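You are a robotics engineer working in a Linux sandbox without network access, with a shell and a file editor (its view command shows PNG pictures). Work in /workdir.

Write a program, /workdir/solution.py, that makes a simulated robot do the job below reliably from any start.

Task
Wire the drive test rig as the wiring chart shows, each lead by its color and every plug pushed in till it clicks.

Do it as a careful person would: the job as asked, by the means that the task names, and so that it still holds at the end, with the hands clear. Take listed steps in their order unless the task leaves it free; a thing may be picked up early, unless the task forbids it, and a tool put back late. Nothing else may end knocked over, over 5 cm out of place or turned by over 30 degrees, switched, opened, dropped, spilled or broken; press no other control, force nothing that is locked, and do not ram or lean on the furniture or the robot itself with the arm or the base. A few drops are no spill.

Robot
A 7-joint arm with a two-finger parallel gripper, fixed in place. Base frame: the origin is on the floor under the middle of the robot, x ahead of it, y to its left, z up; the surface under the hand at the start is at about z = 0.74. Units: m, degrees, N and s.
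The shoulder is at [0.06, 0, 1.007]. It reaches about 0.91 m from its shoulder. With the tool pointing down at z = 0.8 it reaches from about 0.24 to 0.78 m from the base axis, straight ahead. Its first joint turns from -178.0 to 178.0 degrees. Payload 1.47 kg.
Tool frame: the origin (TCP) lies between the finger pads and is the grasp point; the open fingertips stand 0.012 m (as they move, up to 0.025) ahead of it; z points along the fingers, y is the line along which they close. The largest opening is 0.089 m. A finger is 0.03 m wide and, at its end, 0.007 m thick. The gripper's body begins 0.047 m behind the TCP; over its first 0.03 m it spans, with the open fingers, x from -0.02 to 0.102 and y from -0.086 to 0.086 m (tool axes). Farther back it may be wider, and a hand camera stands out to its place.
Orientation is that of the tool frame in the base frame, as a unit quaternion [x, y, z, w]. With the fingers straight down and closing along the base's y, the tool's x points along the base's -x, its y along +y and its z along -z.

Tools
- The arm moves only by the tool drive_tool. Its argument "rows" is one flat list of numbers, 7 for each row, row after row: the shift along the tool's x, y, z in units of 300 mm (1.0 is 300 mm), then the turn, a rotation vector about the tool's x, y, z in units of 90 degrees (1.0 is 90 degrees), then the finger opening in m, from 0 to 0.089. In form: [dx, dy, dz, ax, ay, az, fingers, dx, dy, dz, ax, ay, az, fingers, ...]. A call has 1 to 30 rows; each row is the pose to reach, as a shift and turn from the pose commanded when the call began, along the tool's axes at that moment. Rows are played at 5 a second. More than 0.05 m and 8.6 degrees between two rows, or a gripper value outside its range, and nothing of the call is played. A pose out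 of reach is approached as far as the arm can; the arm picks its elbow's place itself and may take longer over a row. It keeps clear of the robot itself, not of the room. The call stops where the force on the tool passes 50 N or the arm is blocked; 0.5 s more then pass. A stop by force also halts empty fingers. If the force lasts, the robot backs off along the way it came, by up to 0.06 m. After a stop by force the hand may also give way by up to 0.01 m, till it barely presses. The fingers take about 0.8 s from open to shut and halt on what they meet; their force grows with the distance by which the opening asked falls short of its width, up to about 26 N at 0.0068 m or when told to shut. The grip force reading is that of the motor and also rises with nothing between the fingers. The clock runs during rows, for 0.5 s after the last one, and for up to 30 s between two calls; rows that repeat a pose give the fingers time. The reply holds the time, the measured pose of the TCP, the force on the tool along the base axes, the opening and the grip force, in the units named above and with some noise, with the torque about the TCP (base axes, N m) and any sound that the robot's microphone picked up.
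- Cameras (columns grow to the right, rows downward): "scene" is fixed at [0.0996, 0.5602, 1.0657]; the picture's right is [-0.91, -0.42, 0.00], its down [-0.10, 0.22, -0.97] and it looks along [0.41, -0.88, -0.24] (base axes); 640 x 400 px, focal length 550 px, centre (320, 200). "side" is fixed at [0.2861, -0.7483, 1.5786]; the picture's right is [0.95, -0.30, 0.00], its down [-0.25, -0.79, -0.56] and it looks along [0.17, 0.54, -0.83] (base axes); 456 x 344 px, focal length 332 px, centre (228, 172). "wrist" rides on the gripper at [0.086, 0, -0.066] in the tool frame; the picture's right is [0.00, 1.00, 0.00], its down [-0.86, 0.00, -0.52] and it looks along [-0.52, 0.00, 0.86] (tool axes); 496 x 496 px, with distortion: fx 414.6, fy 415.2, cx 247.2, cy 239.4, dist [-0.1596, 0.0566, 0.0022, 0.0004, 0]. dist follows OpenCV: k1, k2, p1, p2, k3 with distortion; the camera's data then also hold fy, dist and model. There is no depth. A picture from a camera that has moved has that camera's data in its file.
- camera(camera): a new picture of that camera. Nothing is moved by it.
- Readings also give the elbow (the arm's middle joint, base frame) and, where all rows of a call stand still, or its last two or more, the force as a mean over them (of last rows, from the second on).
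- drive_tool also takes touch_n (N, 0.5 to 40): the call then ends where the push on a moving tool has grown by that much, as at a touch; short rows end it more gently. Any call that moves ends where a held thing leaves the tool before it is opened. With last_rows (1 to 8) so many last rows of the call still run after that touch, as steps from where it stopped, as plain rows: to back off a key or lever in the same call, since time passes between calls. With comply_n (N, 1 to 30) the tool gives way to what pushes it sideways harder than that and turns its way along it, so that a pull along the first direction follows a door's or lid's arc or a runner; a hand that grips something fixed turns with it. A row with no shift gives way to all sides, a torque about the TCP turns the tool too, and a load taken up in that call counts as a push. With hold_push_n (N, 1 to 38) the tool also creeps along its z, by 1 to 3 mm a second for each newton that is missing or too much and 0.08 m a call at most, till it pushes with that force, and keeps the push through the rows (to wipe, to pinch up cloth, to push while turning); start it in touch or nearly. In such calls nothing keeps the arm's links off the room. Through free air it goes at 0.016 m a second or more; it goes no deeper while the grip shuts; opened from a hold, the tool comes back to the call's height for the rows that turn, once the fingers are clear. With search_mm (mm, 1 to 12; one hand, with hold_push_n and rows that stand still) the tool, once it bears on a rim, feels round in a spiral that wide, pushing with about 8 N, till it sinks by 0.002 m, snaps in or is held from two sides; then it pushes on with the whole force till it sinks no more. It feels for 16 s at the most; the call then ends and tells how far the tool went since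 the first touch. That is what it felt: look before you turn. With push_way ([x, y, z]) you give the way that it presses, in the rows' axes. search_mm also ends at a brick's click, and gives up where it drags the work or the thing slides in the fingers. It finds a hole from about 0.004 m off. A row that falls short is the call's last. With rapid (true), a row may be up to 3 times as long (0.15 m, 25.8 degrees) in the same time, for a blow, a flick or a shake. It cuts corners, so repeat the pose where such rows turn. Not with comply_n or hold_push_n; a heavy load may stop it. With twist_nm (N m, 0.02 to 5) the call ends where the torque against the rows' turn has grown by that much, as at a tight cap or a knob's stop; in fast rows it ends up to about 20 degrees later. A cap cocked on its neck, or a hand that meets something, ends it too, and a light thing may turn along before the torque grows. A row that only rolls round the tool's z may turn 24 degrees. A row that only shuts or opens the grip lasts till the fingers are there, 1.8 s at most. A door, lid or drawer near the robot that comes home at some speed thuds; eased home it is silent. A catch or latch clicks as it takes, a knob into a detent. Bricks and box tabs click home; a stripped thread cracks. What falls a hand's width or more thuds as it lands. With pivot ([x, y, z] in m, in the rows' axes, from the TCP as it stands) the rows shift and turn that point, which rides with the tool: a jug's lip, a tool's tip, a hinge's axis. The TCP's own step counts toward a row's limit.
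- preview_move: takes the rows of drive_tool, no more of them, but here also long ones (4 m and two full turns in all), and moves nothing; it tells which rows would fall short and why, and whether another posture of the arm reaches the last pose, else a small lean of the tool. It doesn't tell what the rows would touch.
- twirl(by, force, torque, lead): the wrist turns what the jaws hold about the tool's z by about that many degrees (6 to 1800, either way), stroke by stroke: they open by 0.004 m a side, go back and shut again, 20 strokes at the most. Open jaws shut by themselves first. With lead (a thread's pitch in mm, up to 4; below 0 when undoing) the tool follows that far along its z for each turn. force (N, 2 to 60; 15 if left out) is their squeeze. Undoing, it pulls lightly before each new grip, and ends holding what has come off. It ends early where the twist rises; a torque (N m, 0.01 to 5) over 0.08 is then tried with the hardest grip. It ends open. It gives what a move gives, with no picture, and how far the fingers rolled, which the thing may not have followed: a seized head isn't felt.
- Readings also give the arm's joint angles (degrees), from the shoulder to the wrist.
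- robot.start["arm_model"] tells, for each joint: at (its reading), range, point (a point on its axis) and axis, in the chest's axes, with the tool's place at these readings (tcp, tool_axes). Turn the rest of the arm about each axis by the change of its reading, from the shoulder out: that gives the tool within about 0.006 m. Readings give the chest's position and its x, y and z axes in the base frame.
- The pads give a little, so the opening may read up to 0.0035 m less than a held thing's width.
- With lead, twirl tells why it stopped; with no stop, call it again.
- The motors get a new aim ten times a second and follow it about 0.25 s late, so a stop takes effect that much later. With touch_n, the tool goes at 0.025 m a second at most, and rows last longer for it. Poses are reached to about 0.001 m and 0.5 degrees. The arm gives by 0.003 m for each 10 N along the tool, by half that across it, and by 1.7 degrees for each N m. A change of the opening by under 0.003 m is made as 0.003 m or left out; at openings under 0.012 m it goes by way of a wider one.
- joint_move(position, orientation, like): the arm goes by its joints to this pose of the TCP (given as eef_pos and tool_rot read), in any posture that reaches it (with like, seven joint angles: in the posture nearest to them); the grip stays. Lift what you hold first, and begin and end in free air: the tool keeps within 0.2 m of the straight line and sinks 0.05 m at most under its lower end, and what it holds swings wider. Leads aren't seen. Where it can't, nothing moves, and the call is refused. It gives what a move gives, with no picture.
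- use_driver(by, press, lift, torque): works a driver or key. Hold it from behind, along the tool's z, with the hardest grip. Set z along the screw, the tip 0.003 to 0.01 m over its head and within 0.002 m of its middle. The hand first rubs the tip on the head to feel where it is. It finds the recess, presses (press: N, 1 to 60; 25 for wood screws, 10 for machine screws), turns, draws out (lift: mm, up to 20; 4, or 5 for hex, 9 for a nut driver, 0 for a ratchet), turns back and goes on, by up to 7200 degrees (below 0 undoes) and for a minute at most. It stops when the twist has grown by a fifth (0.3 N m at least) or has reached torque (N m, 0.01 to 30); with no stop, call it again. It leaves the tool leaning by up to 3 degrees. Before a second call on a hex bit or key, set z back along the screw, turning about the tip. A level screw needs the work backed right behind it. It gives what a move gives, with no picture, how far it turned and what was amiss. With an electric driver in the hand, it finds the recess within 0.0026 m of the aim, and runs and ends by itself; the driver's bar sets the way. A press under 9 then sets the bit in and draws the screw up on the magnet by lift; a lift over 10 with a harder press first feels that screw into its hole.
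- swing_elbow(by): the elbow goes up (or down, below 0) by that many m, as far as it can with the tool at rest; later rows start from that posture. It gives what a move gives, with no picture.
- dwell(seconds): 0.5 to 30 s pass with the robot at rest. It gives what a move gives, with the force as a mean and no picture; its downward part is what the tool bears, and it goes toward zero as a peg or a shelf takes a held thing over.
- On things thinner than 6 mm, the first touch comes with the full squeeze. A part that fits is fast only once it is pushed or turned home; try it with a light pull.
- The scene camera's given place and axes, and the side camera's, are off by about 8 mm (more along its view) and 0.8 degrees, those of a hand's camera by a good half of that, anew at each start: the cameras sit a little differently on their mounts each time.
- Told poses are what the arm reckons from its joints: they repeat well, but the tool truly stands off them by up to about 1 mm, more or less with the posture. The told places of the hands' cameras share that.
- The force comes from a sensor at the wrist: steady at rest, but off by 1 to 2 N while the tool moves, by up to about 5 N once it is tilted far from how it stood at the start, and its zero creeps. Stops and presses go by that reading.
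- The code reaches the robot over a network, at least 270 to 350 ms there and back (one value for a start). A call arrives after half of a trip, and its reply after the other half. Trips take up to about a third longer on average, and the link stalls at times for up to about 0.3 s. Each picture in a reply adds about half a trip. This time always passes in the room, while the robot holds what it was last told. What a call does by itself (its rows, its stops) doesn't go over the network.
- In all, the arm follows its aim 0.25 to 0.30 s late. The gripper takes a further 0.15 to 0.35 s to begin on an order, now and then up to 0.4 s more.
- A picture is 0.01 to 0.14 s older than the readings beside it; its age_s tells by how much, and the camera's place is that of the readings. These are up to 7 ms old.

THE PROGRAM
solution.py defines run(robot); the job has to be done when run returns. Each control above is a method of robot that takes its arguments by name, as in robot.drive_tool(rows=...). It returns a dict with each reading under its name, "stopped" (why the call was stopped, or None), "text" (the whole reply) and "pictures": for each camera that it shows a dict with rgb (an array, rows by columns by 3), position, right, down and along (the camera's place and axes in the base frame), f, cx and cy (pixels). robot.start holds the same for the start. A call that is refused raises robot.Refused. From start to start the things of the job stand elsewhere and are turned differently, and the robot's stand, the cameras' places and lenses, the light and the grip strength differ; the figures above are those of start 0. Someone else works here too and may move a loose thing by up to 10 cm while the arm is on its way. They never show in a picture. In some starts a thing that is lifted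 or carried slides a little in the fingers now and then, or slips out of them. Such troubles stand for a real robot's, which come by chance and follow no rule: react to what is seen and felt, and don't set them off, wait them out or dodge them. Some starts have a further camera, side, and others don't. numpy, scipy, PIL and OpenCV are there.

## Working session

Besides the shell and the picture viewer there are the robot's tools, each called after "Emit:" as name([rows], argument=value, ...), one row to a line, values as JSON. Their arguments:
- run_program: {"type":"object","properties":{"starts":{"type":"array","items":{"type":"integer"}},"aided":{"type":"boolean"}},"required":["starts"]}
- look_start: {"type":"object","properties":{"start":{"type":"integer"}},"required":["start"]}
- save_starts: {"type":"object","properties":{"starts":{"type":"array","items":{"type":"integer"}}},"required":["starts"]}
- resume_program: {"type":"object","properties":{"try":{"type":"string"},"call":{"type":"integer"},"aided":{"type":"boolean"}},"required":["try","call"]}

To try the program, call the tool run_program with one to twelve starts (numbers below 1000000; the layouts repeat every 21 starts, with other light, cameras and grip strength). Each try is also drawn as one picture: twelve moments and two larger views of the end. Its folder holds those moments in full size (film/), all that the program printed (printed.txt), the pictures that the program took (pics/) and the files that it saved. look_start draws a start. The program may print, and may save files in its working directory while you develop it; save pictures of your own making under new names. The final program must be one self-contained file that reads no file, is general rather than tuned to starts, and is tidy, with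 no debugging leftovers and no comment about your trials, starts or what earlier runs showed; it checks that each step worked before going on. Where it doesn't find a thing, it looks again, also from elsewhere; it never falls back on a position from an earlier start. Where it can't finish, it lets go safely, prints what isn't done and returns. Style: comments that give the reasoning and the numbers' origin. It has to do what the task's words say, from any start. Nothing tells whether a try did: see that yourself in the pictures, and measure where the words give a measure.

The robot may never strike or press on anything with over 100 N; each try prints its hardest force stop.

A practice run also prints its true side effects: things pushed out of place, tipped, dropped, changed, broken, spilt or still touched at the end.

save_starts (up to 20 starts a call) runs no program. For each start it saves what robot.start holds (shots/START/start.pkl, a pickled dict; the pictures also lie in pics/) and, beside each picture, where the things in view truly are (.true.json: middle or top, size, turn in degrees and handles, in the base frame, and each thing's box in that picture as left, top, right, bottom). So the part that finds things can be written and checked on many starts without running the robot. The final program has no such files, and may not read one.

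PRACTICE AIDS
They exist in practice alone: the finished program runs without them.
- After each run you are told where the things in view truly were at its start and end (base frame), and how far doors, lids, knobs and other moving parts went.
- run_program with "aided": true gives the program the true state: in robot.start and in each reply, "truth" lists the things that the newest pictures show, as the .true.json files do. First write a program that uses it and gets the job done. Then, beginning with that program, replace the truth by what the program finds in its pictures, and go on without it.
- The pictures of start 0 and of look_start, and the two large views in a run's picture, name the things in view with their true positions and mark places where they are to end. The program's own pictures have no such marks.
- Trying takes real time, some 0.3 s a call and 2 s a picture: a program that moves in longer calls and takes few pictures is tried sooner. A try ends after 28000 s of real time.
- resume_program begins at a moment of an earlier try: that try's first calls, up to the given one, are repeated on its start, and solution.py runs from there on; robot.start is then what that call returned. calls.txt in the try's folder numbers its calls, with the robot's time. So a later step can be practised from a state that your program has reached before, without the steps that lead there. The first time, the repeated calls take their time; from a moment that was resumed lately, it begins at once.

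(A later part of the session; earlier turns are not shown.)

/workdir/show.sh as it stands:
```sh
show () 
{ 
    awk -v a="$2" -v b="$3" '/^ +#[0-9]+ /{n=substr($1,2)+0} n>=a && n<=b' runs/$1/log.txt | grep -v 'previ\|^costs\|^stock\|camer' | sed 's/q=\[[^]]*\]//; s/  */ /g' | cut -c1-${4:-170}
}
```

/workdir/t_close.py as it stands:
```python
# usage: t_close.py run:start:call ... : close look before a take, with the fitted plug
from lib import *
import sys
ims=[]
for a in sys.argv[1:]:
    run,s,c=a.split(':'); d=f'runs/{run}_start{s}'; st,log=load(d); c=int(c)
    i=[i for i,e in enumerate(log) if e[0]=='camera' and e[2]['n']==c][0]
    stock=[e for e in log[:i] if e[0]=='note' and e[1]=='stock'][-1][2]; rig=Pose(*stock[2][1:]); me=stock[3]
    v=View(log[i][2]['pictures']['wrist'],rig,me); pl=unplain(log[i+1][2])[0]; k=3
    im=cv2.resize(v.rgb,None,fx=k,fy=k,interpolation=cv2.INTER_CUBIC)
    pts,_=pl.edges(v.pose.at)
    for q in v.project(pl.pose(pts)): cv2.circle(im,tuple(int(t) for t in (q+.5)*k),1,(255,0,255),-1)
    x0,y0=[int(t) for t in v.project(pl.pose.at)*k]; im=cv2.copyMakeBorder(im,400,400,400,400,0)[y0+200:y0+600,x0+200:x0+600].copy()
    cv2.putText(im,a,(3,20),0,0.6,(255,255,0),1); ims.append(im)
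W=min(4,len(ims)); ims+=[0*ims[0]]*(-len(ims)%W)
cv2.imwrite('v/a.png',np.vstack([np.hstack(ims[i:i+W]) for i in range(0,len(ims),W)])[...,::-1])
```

```bash
cd /workdir; sed -n '386,399p' runs/035_start63/calls.txt | tr '\n' ';'; . ./show.sh; show 035_start63 80 92 130 | grep -v '^order\|^pair'; python t_close.py 035:63:84 035:63:108
```

```text
386 850.6 s camera;387 851.2 s preview_move;388 854.0 s drive_tool;389 854.3 s camera;390 866.8 s preview_move;391 871.9 s drive_tool;392 872.2 s camera;393 874.0 s drive_tool;394 877.9 s drive_tool;395 879.5 s drive_tool;396 881.1 s drive_tool;397 882.8 s drive_tool;398 884.4 s drive_tool;399 886.0 s drive_tool; #80 drive t=854.0 p=[0.3007, -0.5551, 1.0347] F=[-0.1, 0.4, 0.4] gap=0.0889 
connect MOTOR DRIVER PWR orange<[ -70.2 -174.4 6.5] y50.0 p0.0 r0.0>0.92
swings {1: 0.002, -1: inf} 1 True
 #83 drive t=871.9 p=[0.485, -0.077, 0.8241] F=[-0.2, -0.4, 0.2] gap=0.0255 
take orange<[ -71.4 -172.7 7.2] y50.2 p3.0 r-0.3>0.85 0.3805747 [ 0.0006 0.002 0.0007 -0.2983 -3.0141 0.1716] [0, 0.002] 0.575 0.5
 #85 drive t=874.0 p=[0.4935, -0.0641, 0.8068] F=[-0.2, -0.5, 0.3] gap=0.0255 
 #86 drive t=877.9 p=[0.4841, -0.0752, 0.7669] F=[-0.3, -0.1, 0.6] gap=0.0255 
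 #87 drive t=879.5 p=[0.4842, -0.0751, 0.7669] F=[-0.43, -0.13, 0.61] gap=0.0224 
 #88 drive t=881.1 p=[0.4842, -0.0751, 0.7668] F=[-0.42, -0.17, 0.6] gap=0.0198 
 #89 drive t=882.8 p=[0.4842, -0.0751, 0.7668] F=[-0.45, -0.17, 0.58] gap=0.0163 
 #90 drive t=884.4 p=[0.4842, -0.0751, 0.7669] F=[-0.46, -0.19, 0.6] gap=0.0137 
 #91 drive t=886.0 p=[0.4842, -0.0751, 0.7669] F=[-0.47, -0.21, 0.65] gap=0.0129 
TROUBLE the fingers shut to 12.9 mm, not on the plug's sides
 #92 drive t=887.5 p=[0.4842, -0.0751, 0.7668] F=[-0.46, -0.22, 0.61] gap=0.0258 
```

View /workdir/v/a.png

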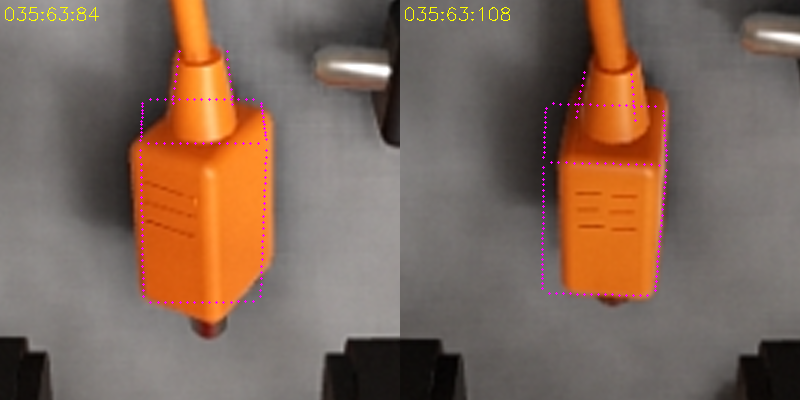

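```bash
cd /workdir && wc -l src/*.py && cat build.sh && cat src/7_job.py
```

```text
   137 src/1_head.py
    59 src/2_view.py
   129 src/3_rig.py
   239 src/4_plugs.py
   206 src/5_arm.py
   381 src/6_leads.py
   623 src/7_job.py
    55 src/dev_tail.py
    20 src/exp.py
     9 src/stress.py
  1858 total
#!/bin/bash
# usage: build.sh [extra files]   -> solution.py
cat src/1_head.py src/2_view.py src/3_rig.py src/4_plugs.py src/5_arm.py src/6_leads.py src/7_job.py "$@" > solution.py
# ---------------------------------------------------------------------------------------------
# The job
# ---------------------------------------------------------------------------------------------

CARRY_Z = 0.085         # TCP height at which fingertips and a held plug pass over seated plugs
TRAVEL_Z = 0.12         # and at which they pass over the modules
TAUT_Z = 0.24           # and at which any seated cable that hung on a finger would be taut
EASY = 1.2              # hindrance up to which a plug is taken without thought of a tug
PATIENCE = 5            # steps spent on a lead's second plug before the lead is begun afresh
TRIES = 22              # steps spent on one lead before it is given up
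GENTLE = 3              # N: the least that is surely felt on the move; a latch bears 7 N
GIVE = np.array([0.35, 0.2, 0.2]) * MM      # what the hand yields to 1 N on a held plug

# The hand's poses for the calibration, about a point on the row of sockets: mm, yaw and lean.
CLOSE_UPS = [((-30, 100, 120), 0, 20), ((-35, 20, 115), 25, 15), ((-25, 0, 115), 0, 0),
             ((-35, -20, 115), -25, 15), ((-60, 0, 110), 0, 35), ((-30, -100, 120), 0, 20)]


class NoRoom(Trouble):
    """A plug cannot be taken where it lies."""


class NoRoute(NoRoom):
    """No posture of the arm both takes a plug as it lies and brings it to its goal."""


def raised(pose, z=CARRY_Z):
    return pose.shifted(z=max(0.0, z - pose.at[2]))


def grip_of(tool, plug):
    """Where a plug sits in the tool's frame once the fingers have shut and squared it."""
    ahead = turn(tool.yaw)[:, 0]
    at = tool.at + ahead * ((plug.at - tool.at) @ ahead)
    return tool.inverse @ Pose(np.r_[at[:2], plug.at[2]], turn(tool.yaw))


def lean_of(grip):
    """How far the hand leans while it holds a plug level."""
    return np.degrees(np.arcsin(grip.axes[2, 0]))


class Job:
    def __init__(self, robot):
        self.robot = robot
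        self.arm = Arm(robot)
        self.close_ups = []         # pictures of the sockets, and of plugs in the fingers' middle,
        self.centred = []           # for the calibration
        self.filled = set()         # sockets that hold their plugs
        self.unsound = []           # those plugs among them that were last seen standing out
        self.plugs = []             # seated and loose, as last seen
        self.sights = []            # what they were seen in
        self.held = None            # the plug in the fingers and its pose in the tool's frame
        self.tackled = []           # where plugs lay when they were gone for,
        self.grabbed = []           # and where the fingers have gone down
        self.tugged_for = None      # the socket whose plug was tugged last
        self.tries = dict.fromkeys(CHART, 0)        # steps spent on each lead,
        self.streak = dict.fromkeys(CHART, 0)       # and those since a plug of it went in or out
        self.presses = dict.fromkeys(SOCKETS, 0)

    # -- Getting about --------------------------------------------------------------------------

    def rewind(self, winding, near, aside=0):
        """Take up a fresh posture of a winding, high over the bench and back from the rig.

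        With the upper arm upright, the first and third joints are in line and a posture may
        come out twisted by half a turn.  So the hand leans back until the arm leans forward.
        """
        arm = self.arm
        at = np.array([-0.13, np.clip(near[1], -0.62, -0.05), 0.2])
        for lean in (0, -10, -20, -30, -40):
            pose = Pose(at, hand_axes(arm.bearing(at) + aside * winding, lean))
            joints = arm.kinematics.posture(arm.frame @ pose, winding)[0]
            if joints[1] > 20:
                break
        arm.move(raised(arm.aim, 0.17))
        arm.rewind(pose, joints)

    def travel(self, *stops, **options):
        """Take the empty hand through stops, from a fresh posture if this one would not do."""
        if not self.arm.can_follow(stops):
            self.rewind(self.arm.winding, stops[-1].at, aside=20)
        self.arm.go(*stops, **options)

    def prepare(self, route):
        """Put the arm into a posture that follows a route; returns whether there is one."""
        arm = self.arm
        swings = {winding: arm.swing_for(route[::-1], winding) for winding in (1, -1)}
        note("swings", swings, arm.winding, arm.at_ease)
        if swings[arm.winding] < 40 and arm.at_ease and arm.can_follow(route):
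            return True
        winding = min(swings, key=swings.get)
        for aside in (0, 25) if swings[winding] < 70 else ():
            self.rewind(winding, route[0].at, aside)
            if arm.can_follow(route):
                return True
        return False

    # -- Looking --------------------------------------------------------------------------------

    def overlook(self, point, height, slant):
        """A pose from which the hand camera sees a point from that height, `slant` off the tool.

        The hand heads for the rig as far as the wrist's present winding lets it with ease,
        and leans as far as it must to reach.
        """
        arm = self.arm
        yaw = arm.winding * max(0.0, arm.winding * arm.bearing(point) + 15)
        # The camera sits 86 mm behind and 66 mm above the TCP.
        offset = [86 * MM - height * np.tan(np.radians(slant)), 0, height - 66 * MM]
        for lean in (-10, 0, 10, 20, 30):
            pose = Pose(point + turn(yaw, lean) @ offset, hand_axes(yaw, lean))
            if arm.swing_for([pose], arm.winding) < np.inf:
                break
        return pose

    def sweep(self, x, ys, z, height, slant):
        """Pictures of points along the row, each with the tool's pose; the nearer end first."""
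        arm, shots = self.arm, []
        for y in ys if arm.pose.at[1] > np.mean(ys) else ys[::-1]:
            with suppress(Trouble):     # wherever the hand stopped, the picture is true
                self.travel(raised(arm.aim, TRAVEL_Z),
                            self.overlook(np.array([x, y, z]), height, slant), opening=OPEN)
            shots.append((arm.picture(), arm.frame @ arm.pose))
        return shots

    def survey(self, between=False):
        """Pictures that cover the bench before the rig.

        For a second look the hand goes between its usual places, and sees from farther back.
        """
        if between:
            return self.sweep(-0.1, [0.06, -0.11, -0.33, -0.55, -0.72], 0, height=0.3, slant=35)
        return self.sweep(-0.16, [0.0, -0.22, -0.44, -0.66], 0, height=0.36, slant=27)

    def sorted_out(self, shots):
        arm = self.arm
        return [Sight(View(picture, arm.frame, arm.mount_error), arm.frame.inverse @ tool, OPEN)
                for picture, tool in shots]

    def look_round(self):
        """Pictures to the left, ahead and to the right of where the hand stands."""
        arm, pictures = self.arm, []
        at = raised(arm.aim, BENCH_Z + 0.25).at
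        for yaw in (35, 0, -35):
            arm.move(Pose(at, hand_axes(yaw, 10)))
            pictures.append(arm.picture())
        return pictures

    def find_rig(self):
        """Place the rig from afar, then from above, and then by its sockets from close by."""
        arm = self.arm
        rig = locate_rig(self.robot.start["pictures"].values()) or locate_rig(self.look_round())
        for attempt in range(3) if rig else ():
            arm.frame = rig
            rig = locate_rig([picture for picture, _ in self.survey(between=attempt == 1)])
            if not rig:
                rig = arm.frame
                continue
            arm.frame = rig
            # The station lies 18 degrees to the side that the wrist's winding serves.
            shoulder = rig.inverse(arm.kinematics.shoulder)
            station = np.array([0, np.clip(shoulder[1] + 0.32 * arm.winding * shoulder[0],
                                           -0.53, -0.13), 0])
            self.rewind(arm.winding, station, aside=20)
            self.close_ups = []
            for at, yaw, lean in CLOSE_UPS:
                with suppress(Trouble):
                    self.travel(Pose(station + np.array(at) * MM, hand_axes(yaw, lean)), rest=1)
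                self.close_ups.append(arm.picture())
            arm.frame, arm.mount_error, agreeing = calibrate(
                self.close_ups, rig, np.zeros(6), [20 * MM, 8 * MM, 3 * MM])
            note("calibrated", arm.frame, arm.mount_error, agreeing)
            if agreeing.sum() >= 14:        # of the 22 to 26 sockets that the six pictures show
                return
            note("RECAL")
        raise Trouble("the rig was not found")

    def seen_plugs(self, colour):
        """The distinct loose plugs of a colour in the sights, the best matched first."""
        plugs = []
        for plug in sorted((plug for sight in self.sights for plug in find_plugs(sight, colour)),
                           key=lambda plug: -plug.match):
            if plug.match > 0.55 and all(np.linalg.norm(plug.pose.at - other.pose.at) > 14 * MM
                                         for other in plugs):
                plugs.append(plug)
        return plugs

    def count_ends(self, colour):
        """A lead's loose plugs.  A socket counts as emptied or filled if they bear that out."""
        evidence = {socket: in_socket(self.sights, socket) for socket in CHART[colour]}
        if not self.free_sockets(colour) and min(evidence.values()) > 0.4:
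            return []
        plugs = self.seen_plugs(colour)
        for socket in sorted(evidence, key=evidence.get):
            surplus = len(plugs) - len(self.free_sockets(colour))
            note("DOUBT", socket, evidence[socket], surplus) if socket in self.filled and evidence[socket] < 0.4 else None
            if surplus > 0 and evidence[socket] < 0.4:
                note("OUT", socket) if socket in self.filled else None
                self.filled.discard(socket)
            elif surplus < 0 and evidence[socket] > 0.7:
                note("IN", socket) if socket not in self.filled else None
                self.filled.add(socket)
        return plugs[:len(self.free_sockets(colour))]

    def take_stock(self):
        """Survey the bench: which sockets hold their plugs, and where the other plugs lie."""
        self.sights = []
        for between in (False, True):
            self.sights += self.sorted_out(self.survey(between))
            loose = [plug for colour in CHART for plug in self.count_ends(colour)]
            if len(loose) + len(self.filled) == len(SOCKETS):
                break
            note("MISSING", between, [c for c in CHART if len(self.free_sockets(c)) > sum(p.colour == c for p in loose)])
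        seated = [Plug(COLOUR_OF[socket], seated_at(socket), socket=socket)
                  for socket in SOCKETS if socket in self.filled]
        self.plugs = [with_cable(self.sights, plug) for plug in seated + loose]
        note("FLIP", [q for p, q in zip(seated + loose, self.plugs) if p.pose is not q.pose]) if any(p.pose is not q.pose for p, q in zip(seated + loose, self.plugs)) else None
        note("stock", self.plugs, len(self.sights), self.arm.frame, self.arm.mount_error)

    def inspect(self):
        """Look at the seated plugs from close by, for any that a pull has eased out again.

        Plugs that are home measure within 1.4 mm and 3 degrees; eased ones stand out by 3 mm.
        """
        sights = self.sorted_out(self.sweep(-BODY[0] / 2, -np.linspace(0.05, 0.62, 5), SOCKET_Z,
                                            height=0.16, slant=30))
        fitted = []
        for plug in (plug for plug in self.plugs if plug.socket):
            sight = min(sights, key=lambda sight: abs(
                sight.view.project(plug.pose.at)[0] - sight.view.centre[0]))
            fitted.append(fit_plug([sight], plug, [4 * MM, 1.5 * MM, 0.5 * MM, 0, 2, 8]))
            note("seat", plug.socket, plug.pose.step_to(fitted[-1][0].pose), fitted[-1][1])
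        # Each is measured against the others, which takes out what error the calibration has.
        usual = np.median([plug.pose.at[0] for plug, _ in fitted] or [0])
        self.unsound = [replace(plug, pose=plug.pose.shifted(x=-BODY[0] / 2 - usual))
                        for plug, fit in fitted if plug.pose.at[0] < usual - 1.5 * MM
                        or abs(plug.pose.yaw) > 6 or fit < 0.33]
        note("UNSOUND", self.unsound) if self.unsound else None

    # -- Deciding -------------------------------------------------------------------------------

    def free_sockets(self, colour):
        return [socket for socket in CHART[colour] if socket not in self.filled]

    def around(self, plug):
        return [other for other in self.plugs if other is not plug]

    def times_tackled(self, plug):
        """How often a plug has been gone for where it lies now."""
        return sum(np.linalg.norm(at - plug.pose.at) < 8 * MM for at in self.tackled)

    def pair(self, colour):
        """Which plug of a lead goes next, and into which socket.

        The left one goes left, so that the lead does not cross itself.  That one goes first
        which is free, which leaves the other free, whose way is short and which has not been
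        gone for in vain.  A tug is made use of before the mate can undo it.
        """
        plugs = [plug for plug in self.plugs if plug.colour == colour and not plug.socket]
        sockets = self.free_sockets(colour)
        if len(plugs) < 2:
            return plugs[0], min(sockets, key=lambda name: abs(socket_mouth(name)
                                                               - plugs[0].pose.at)[1])
        left = sum(plug.pose.axes[:, 1] for plug in plugs)
        plugs.sort(key=lambda plug: -plug.pose.at @ left)
        costs = [np.interp(hindrance(plug, self.plugs), [0, EASY, EASY + 0.1], [0, EASY, 2 * EASY])
                 + harm_to_mate(plug, socket, mate)
                 + 4 * np.linalg.norm((socket_mouth(socket) - plug.pose.at)[:2])
                 + self.times_tackled(plug) - 2 * EASY * (socket == self.tugged_for)
                 for plug, mate, socket in zip(plugs, plugs[::-1], sockets)]
        note("pair", np.array(costs))
        return plugs[np.argmin(costs)], sockets[np.argmin(costs)]

    def wire_next(self):
        """Work on the next loose plug; returns whether there was any."""
        order = [colour for colour in plan_order(self.plugs, self.sights)
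                 if self.tries[colour] < TRIES]
        if not order:
            return False
        note("order", order)
< truncated lines 297-348 >
...ts)]

    def reach(self, grab):
        """Bring the fingers down to where they shut, the last of the way by touch."""
        arm, stops = self.arm, grab.stops
        self.grabbed.append(grab.tool)
        near = stops[0].at[2] + (0.04 if grab.cost > 0.15 else 0.015)
        arm.go(backed(stops[0], CARRY_Z), backed(stops[0], near), opening=grab.opening)
        if (not arm.move(*stops[-3 if grab.slide.any() else -1:], step=4 * MM, touch_n=GENTLE)
                and np.linalg.norm(arm.pose.at - grab.tool.at) > 4 * MM):
            raise Trouble("something lay in the fingers' way")

    def shut_on(self, plug, pose):
        """Shut the fingers on a plug that was seen in a pose; returns whether they hold it.

        They shut by small steps: at full speed, a cable that is caught between a fingertip and
        the plug shoots the plug away and jolts the hand.
        """
        tool = self.arm.pose
        for opening in (0.023, 0.020, 0.017, 0.014, 0.0):
            self.arm.grip(opening)
        if -1.5 * MM < self.arm.gap - BODY[1] < 0.6 * MM:       # the pads give a little
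            self.held = plug, grip_of(tool, pose)
        return self.held is not None

    def take(self, plug, goal):
        """Have a close look at a plug and take it, in a posture that brings it to a goal."""
        arm, others = self.arm, self.around(plug)
        # Once tugs have not helped, a tighter place is tried, too.
        limit = min(BLOCKED, EASY + 0.3 * max(0, self.streak[plug.colour] - 2))
        grabs = [grab for grab in self.untried(plug_grabs(plug, others)) if grab.cost <= limit]
        for grab in grabs:
            end = goal @ grip_of(grab.tool, plug.pose).inverse
            if self.prepare([backed(grab.tool, TRAVEL_Z), grab.tool, backed(grab.tool, CARRY_Z),
                             raised(end.shifted(x=-0.04)), end.shifted(x=0.005)]):
                break
        else:
            if grabs and abs(wrapped(plug.pose.yaw - arm.bearing(plug.pose.at))) > 25:
                raise NoRoute("the wrist could not turn the plug that far")
            raise NoRoom("there was no room for the fingers")
        arm.go(backed(grab.tool, TRAVEL_Z), backed(grab.tool, CARRY_Z), opening=AJAR)
        sight = arm.sight()
        seen = match_plug(sight, plug.colour, plug.pose.at, plug.pose.yaw + np.arange(-30, 31, 10))
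        if seen.match < 0.45:
            note("GONE", seen)
            if self.times_tackled(plug) > 1:
                raise NoRoom("the plug does not lie flat")
            raise Trouble("the plug was no longer where it had been seen")
        # At the rig's foot, the survey's view from above may be the better first guess.
        seen, fit = max((fit_plug([sight], guess, [2 * MM, 2 * MM, 1 * MM, 2, 3, 6])
                         for guess in (seen, plug)), key=lambda fitted: fitted[1])
        planned = grab.cost  # note
        holds = [hold for hold in HOLD_COSTS if hold[0] == grab.hold[0]]       # of the same lean
        grab = self.untried(plug_grabs(seen, others, holds))[0]
        note("take", seen, fit, plug.pose.step_to(seen.pose), grab.hold, planned, grab.cost, grab.slide / MM)
        if grab.cost > limit:
            raise NoRoom("there was no room for the fingers")
        self.reach(grab)
        if not self.shut_on(plug, seen.pose):
            raise Trouble(f"the fingers shut to {arm.gap / MM:.1f} mm, not on the plug's sides")
        ahead, back = turn(seen.pose.yaw)[:, 0], way_out(seen, others)
        if back and not grab.slide[2] and grab.slide @ ahead < MM:
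            note("DRAW", plug.colour, back / MM, grab.slide / MM)
            lifted = arm.aim.shifted(z=CABLE)
            arm.move(lifted, lifted.shifted(*-back * ahead), step=5 * MM, touch_n=GENTLE)

    def tug(self, plug, socket):
        """Pinch a plug's cable and drag the plug to where it can be taken."""
        arm = self.arm
        for grab in self.untried(tug_grabs(plug, self.plugs, socket)):
            if self.prepare([backed(grab.tool, TRAVEL_Z), grab.tool, grab.tool.shifted(*grab.drag)]):
                break
        else:
            raise Trouble("there was no room to pinch the cable")
        note("TUG", plug, grab.tool, grab.cost, grab.slide / MM, grab.drag / MM)
        arm.go(backed(grab.tool, TRAVEL_Z), opening=NIP)
        self.reach(grab)
        arm.grip(0.0)
        lifted = arm.aim.shifted(z=2 * MM)
        if not arm.move(lifted, lifted.shifted(*grab.drag), step=6 * MM, touch_n=GENTLE):
            note("TAUT", arm.pose.at - lifted.at, arm.force)
            arm.move(arm.aim.shifted(*-0.25 * grab.drag), step=6 * MM, touch_n=GENTLE)
        note("tugged", arm.gap)
        self.tugged_for = socket
        self.release(NIP, TAUT_Z)

    def carry(self, goal):
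        """Bring the held plug to a pose, over everything else and minding the cable's pull."""
        arm = self.arm
        tool, idle = goal @ self.held[1].inverse, arm.force
        for _ in range(2):      # a swing of the elbow jolts the hand, but leaves no force behind
            if arm.move(backed(arm.aim, CARRY_Z), raised(tool), tool, step=0.01, touch_n=5):
                return
            note("JOLT", arm.pose, arm.force - idle, arm.gap)
            if not self.holding or np.linalg.norm(arm.force - idle) > 1.5:
                break
        raise Trouble("the way was blocked" if self.holding else "the plug slipped out")

    def lay_down(self, spot):
        arm = self.arm
        self.carry(spot.shifted(z=0.012))
        arm.move(arm.aim.shifted(z=-0.012), step=4 * MM, touch_n=2)
        self.release(AJAR, TAUT_Z)

    def release(self, opening, height):
        """Open, and draw the fingers out the way they came, up to a height.

        A seated cable that a finger has pushed taut rides up and hooks on the pad's upper
        edge.  Then the hand goes down again and toward the rig, till the cable falls off.
        """
        arm = self.arm
        arm.grip(opening)
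        self.held, low = None, arm.aim
        for _ in range(4):
            out = backed(low, CARRY_Z).shifted(x=-3 * MM)
            if (arm.move(out, raised(out, height), step=0.01, touch_n=GENTLE)
                    or not arm.reply["stopped"]):
                return
            note("HOOKED", arm.pose, arm.force)
            low = low.shifted(x=np.clip(-0.06 - low.at[0], 0, 0.02))
            arm.move(Pose(np.r_[low.at[:2], arm.aim.at[2]], low.axes), low.shifted(z=BODY[2]),
                     step=5 * MM, touch_n=GENTLE)

    def regard(self):
        """Look at the held plug before the sockets: refine the calibration, and see whether
        the plug has slid in the fingers."""
        arm, (plug, grip) = self.arm, self.held
        sight = arm.sight()
        seen, fit = fit_plug([sight], Plug(plug.colour, arm.pose @ grip),
                             [3 * MM, 1 * MM, 3 * MM, 0, 6, 0], held=True)
        note("held", seen, fit, grip.step_to(arm.pose.inverse @ seen.pose), arm.pose, grip)
        # Its rounded edges make a plug look 0.7 mm ahead and up to 2.8 degrees nose down.
        slid = grip.step_to(arm.pose.inverse @ seen.pose) * [1, 0, 1, 0, 1, 0] - [
            0.7 * MM, 0, 0, 0, 2.8 - 0.15 * lean_of(grip), 0]
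        if np.linalg.norm(slid[:3]) > 1.8 * MM or abs(slid[4]) > 2.5:       # over 3 times the noise
            note("SLID", plug.colour, slid)
            self.held = plug, grip.stepped(slid)
        middle = (arm.frame @ arm.pose)(arm.pose.inverse(seen.pose.at) * [1, 0, 1])
        self.centred.append((sight.view.picture, middle, sight.view.project(seen.pose.at)[0]))
        self.close_ups.append(sight.view.picture)
        arm.frame, arm.mount_error, _ = calibrate(self.close_ups, arm.frame, arm.mount_error,
                                                  [5 * MM], self.centred)

    def press(self, line, idle, rim):
        """Push the held plug along a line through a tool pose, stage by stage, and ease off.

        On the way in, the tool advances as the push grows, up to the latch's 13 to 20 N.  So a
        nose that is still at `rim` under 14 N has missed the hole.  From 27 N on the plug would
        slide in the fingers.  The line gives way to the socket's push from the sides.
        Returns whether the latch took, and the depth of the first touch unless it was given.
        """
        arm, aside = self.arm, np.zeros(3)
        for aim in np.arange(arm.aim.at[0] - line.at[0], 20 * MM, 2.5 * MM):
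            took = arm.heard("snap") or arm.heard("click")
            load, depth = arm.force - idle, arm.pose.at[0] - line.at[0]
            note("push", round(aim / MM, 1), (line.at - arm.pose.at) / MM, -load, arm.reply.get("heard"))
            if rim is None and load[0] < -3:
                rim = depth
            missed = load[0] < -14 and depth < rim + 1.2 * MM
            if took or missed or load[0] < -25 or not self.holding:
                break
            aside += 0.8 * GIVE * load * [0, 1, 1]
            arm.move(line.shifted(*aside + [aim + 2.5 * MM, 0, 0]), step=1.5 * MM, rest=2)
        arm.move(arm.aim.shifted(*GIVE * load), step=1.5 * MM)
        return took, rim

    def plug_in(self, socket):
        """Push the held plug into a socket until its latch is heard; feel for it if need be."""
        arm, (plug, grip) = self.arm, self.held
        nose, rim = KINDS[plug.colour].nose[0] * MM, None
        # From this far back, the socket's bright rim shows well apart from the plug's nose.
        waiting = seated_at(socket).shifted(x=-nose - (25 + 1.2 * lean_of(grip)) * MM)
        self.carry(waiting)
        for search_mm in (0, 4, 7):
            arm.go(waiting @ self.held[1].inverse, step=5 * MM, rest=1)
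            self.regard()
            grip, found = self.held[1], np.zeros(3)
            line = seated_at(socket) @ grip.inverse
            if line(finger_shapes(arm.gap)[0])[:, 0].max() > MM:
                raise Trouble("the plug has slid too far back in the fingers")
            arm.go(line.shifted(x=-nose - 5 * MM), step=0.01, rest=2)
            idle = arm.force
            if search_mm:
                arm.feel(search_mm)
                found = (arm.pose @ grip)([BODY[0] / 2 + nose / 2, 0, 0]) - socket_mouth(socket)
                note("FELT", socket, search_mm, found / MM, arm.pose)
            took, rim = self.press(line.shifted(0, *found[1:]), idle, rim)
            if took:
                self.filled.add(socket)
                self.streak[plug.colour] = 0
                self.release(AJAR, CARRY_Z)
                return
            note("BLOCKED", socket, search_mm, ((arm.pose @ grip).at - seated_at(socket).at) / MM, arm.gap)
            arm.move(arm.aim.shifted(x=-nose - 8 * MM), step=3 * MM)
            if not self.holding:
                break
        raise Trouble("the plug did not go in")

    def straddle(self, plug, goal):
        """Bring the fingers round a seated plug, in a posture that brings it to a goal."""
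        arm = self.arm
        for lean in (0, 10, 20, 30):
            tool = fingers_at(plug.pose, PAD_FRONT - MM, lean, SOCKET_Z - 4 * MM)
            if self.prepare([backed(tool, TRAVEL_Z), tool, goal @ plug.pose.inverse @ tool]):
                break
        else:
            raise Trouble("the plug was out of reach")
        arm.go(backed(tool, TRAVEL_Z), opening=AJAR)
        self.reach(Grab(tool, AJAR, np.zeros(3), cost=1))
        arm.move(arm.aim, rest=2)

    def press_home(self, plug):
        """Take hold of a plug that stands out of its socket, set it straight and press it in."""
        arm = self.arm
        self.straddle(plug, plug.pose.shifted(x=0.01))
        idle = arm.force
        if self.shut_on(plug, plug.pose):
            line = seated_at(plug.socket) @ self.held[1].inverse
            arm.move(line.shifted(x=arm.aim.at[0] - line.at[0]), step=MM, rest=2)
            took, _ = self.press(line, idle, rim=-np.inf)
            note("PRESS", plug.socket, took, arm.gap, (arm.pose.at - line.at) / MM)
        elif arm.gap < 10 * MM:
            note("EMPTY", plug.socket)
            self.filled.discard(plug.socket)
        self.release(AJAR, CARRY_Z)

    def unplug(self, stuck):
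        """Pull a stuck plug's mate out again, and lay it down well back and to its own side.

        Tugs move a plug far better while its lead is free at both ends.
        """
        arm = self.arm
        plug = next(end for end in self.plugs if end.colour == stuck.colour and end.socket)
        side = 1 if plug.socket == CHART[plug.colour][0] else -1
        at = np.array([-0.1, stuck.pose.at[1] + side * 0.06])
        x, y = at - plug.cable[-1, :2]      # in line with its cable, which would keep a kink
        spot = free_spot(replace(plug, pose=lying_at(at, np.degrees(np.arctan2(y, x)))),
                         self.around(plug))
        note("UNPLUG", plug.socket, stuck, spot)
        self.streak[plug.colour], self.tackled = 0, []
        self.straddle(plug, spot)
        if not self.shut_on(plug, plug.pose):
            raise Trouble("the fingers missed the plug in its socket")
        if not arm.move(arm.aim.shifted(x=-0.025), step=2 * MM, touch_n=18):    # twice the latch
            self.release(AJAR, CARRY_Z)
            raise Trouble("the plug did not come out")
        self.filled.discard(plug.socket)
        self.lay_down(spot)

    def let_go(self):
        """Lay down whatever is in the fingers, and lift the hand clear."""
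        arm = self.arm
        if self.holding:
            plug, grip = self.held
            try:
                self.lay_down(free_spot(replace(plug, pose=arm.pose @ grip), self.around(plug)))
                return
            except Trouble:     # then straight down, clear of the seated plugs
                back = arm.aim.shifted(x=min(0.0, -0.07 - arm.aim.at[0]))
                arm.move(back, back.shifted(z=BODY[2] / 2 - (back @ grip).at[2]), step=5 * MM,
                         touch_n=GENTLE)
        self.release(AJAR, TAUT_Z)

    def do(self):
        self.find_rig()
        for _ in range(90):     # 14 plugs, and room for setbacks
            try:
                self.take_stock()
                if not (self.wire_next() or self.mend_next()):
                    break
            except Trouble as trouble:
                note("TROUBLE", trouble)
                print(f"Setback: {trouble}.")
                self.let_go()
        self.arm.move(raised(self.arm.aim, TAUT_Z).shifted(x=-0.05))


def run(robot):
    job = Job(robot)
    try:
        job.do()
    except (Trouble, robot.Refused) as trouble:
        print(f"Giving up: {trouble}.")
        with suppress(robot.Refused):
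            job.let_go()
    undone = ([socket for socket in SOCKETS if socket not in job.filled]
              + [plug.socket for plug in job.unsound if plug.socket in job.filled])
    for socket in undone:
        print(f"Not done: the {COLOUR_OF[socket]} plug is not home in {socket}.")
    if not undone:
        print("All plugs are home.")
```

```bash
cd /workdir && sed -n 288,352p src/7_job.py
```

```text
            return True
        self.tackled.append(plug.pose.at)
        note("connect", socket, plug)
        try:
            self.connect(plug, socket)
        except NoRoom:
            self.tug(plug, socket)
        return True

    def connect(self, plug, socket):
        """Plug a plug in, or else lay it down before its socket with a better heading."""
        try:
            self.take(plug, seated_at(socket))
        except NoRoute:
            # Both windings of the wrist can take a plug that heads away from the shoulder.
            before = seated_at(socket).at - [0.08, 0, 0]
            spot = free_spot(replace(plug, pose=lying_at(before, self.arm.bearing(before))),
                             self.around(plug))
            note("TRANSFER", plug, spot)
            self.take(plug, spot)
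            self.lay_down(spot)
        else:
            self.plug_in(socket)

    def mend_next(self):
        """Press home a plug that stands out of its socket; returns whether there was any."""
        self.inspect()
        for plug in self.unsound:
            if self.presses[plug.socket] < 2:
                self.presses[plug.socket] += 1
                self.press_home(plug)
                return True
        return False

    # -- Handling a plug ------------------------------------------------------------------------

    @property
    def holding(self):
        """Whether a plug's body is between the fingers, rather than its boot or nothing."""
        return self.held is not None and self.arm.gap > 10 * MM

    def untried(self, grabs):
        """The grabs by their cost, which rises with each earlier one like it."""
        costs = [grab.cost + sum((abs(grab.tool.step_to(tool)) < [5 * MM] * 3 + [7] * 3).all()
                                 for tool in self.grabbed) for grab in grabs]
        return [replace(grabs[i], cost=costs[i]) for i in np.argsort(costs)]

    def reach(self, grab):
        """Bring the fingers down to where they shut, the last of the way by touch."""
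        arm, stops = self.arm, grab.stops
        self.grabbed.append(grab.tool)
        near = stops[0].at[2] + (0.04 if grab.cost > 0.15 else 0.015)
        arm.go(backed(stops[0], CARRY_Z), backed(stops[0], near), opening=grab.opening)
        if (not arm.move(*stops[-3 if grab.slide.any() else -1:], step=4 * MM, touch_n=GENTLE)
                and np.linalg.norm(arm.pose.at - grab.tool.at) > 4 * MM):
            raise Trouble("something lay in the fingers' way")

    def shut_on(self, plug, pose):
        """Shut the fingers on a plug that was seen in a pose; returns whether they hold it.

        They shut by small steps: at full speed, a cable that is caught between a fingertip and
        the plug shoots the plug away and jolts the hand.
        """
        tool = self.arm.pose
        for opening in (0.023, 0.020, 0.017, 0.014, 0.0):
```

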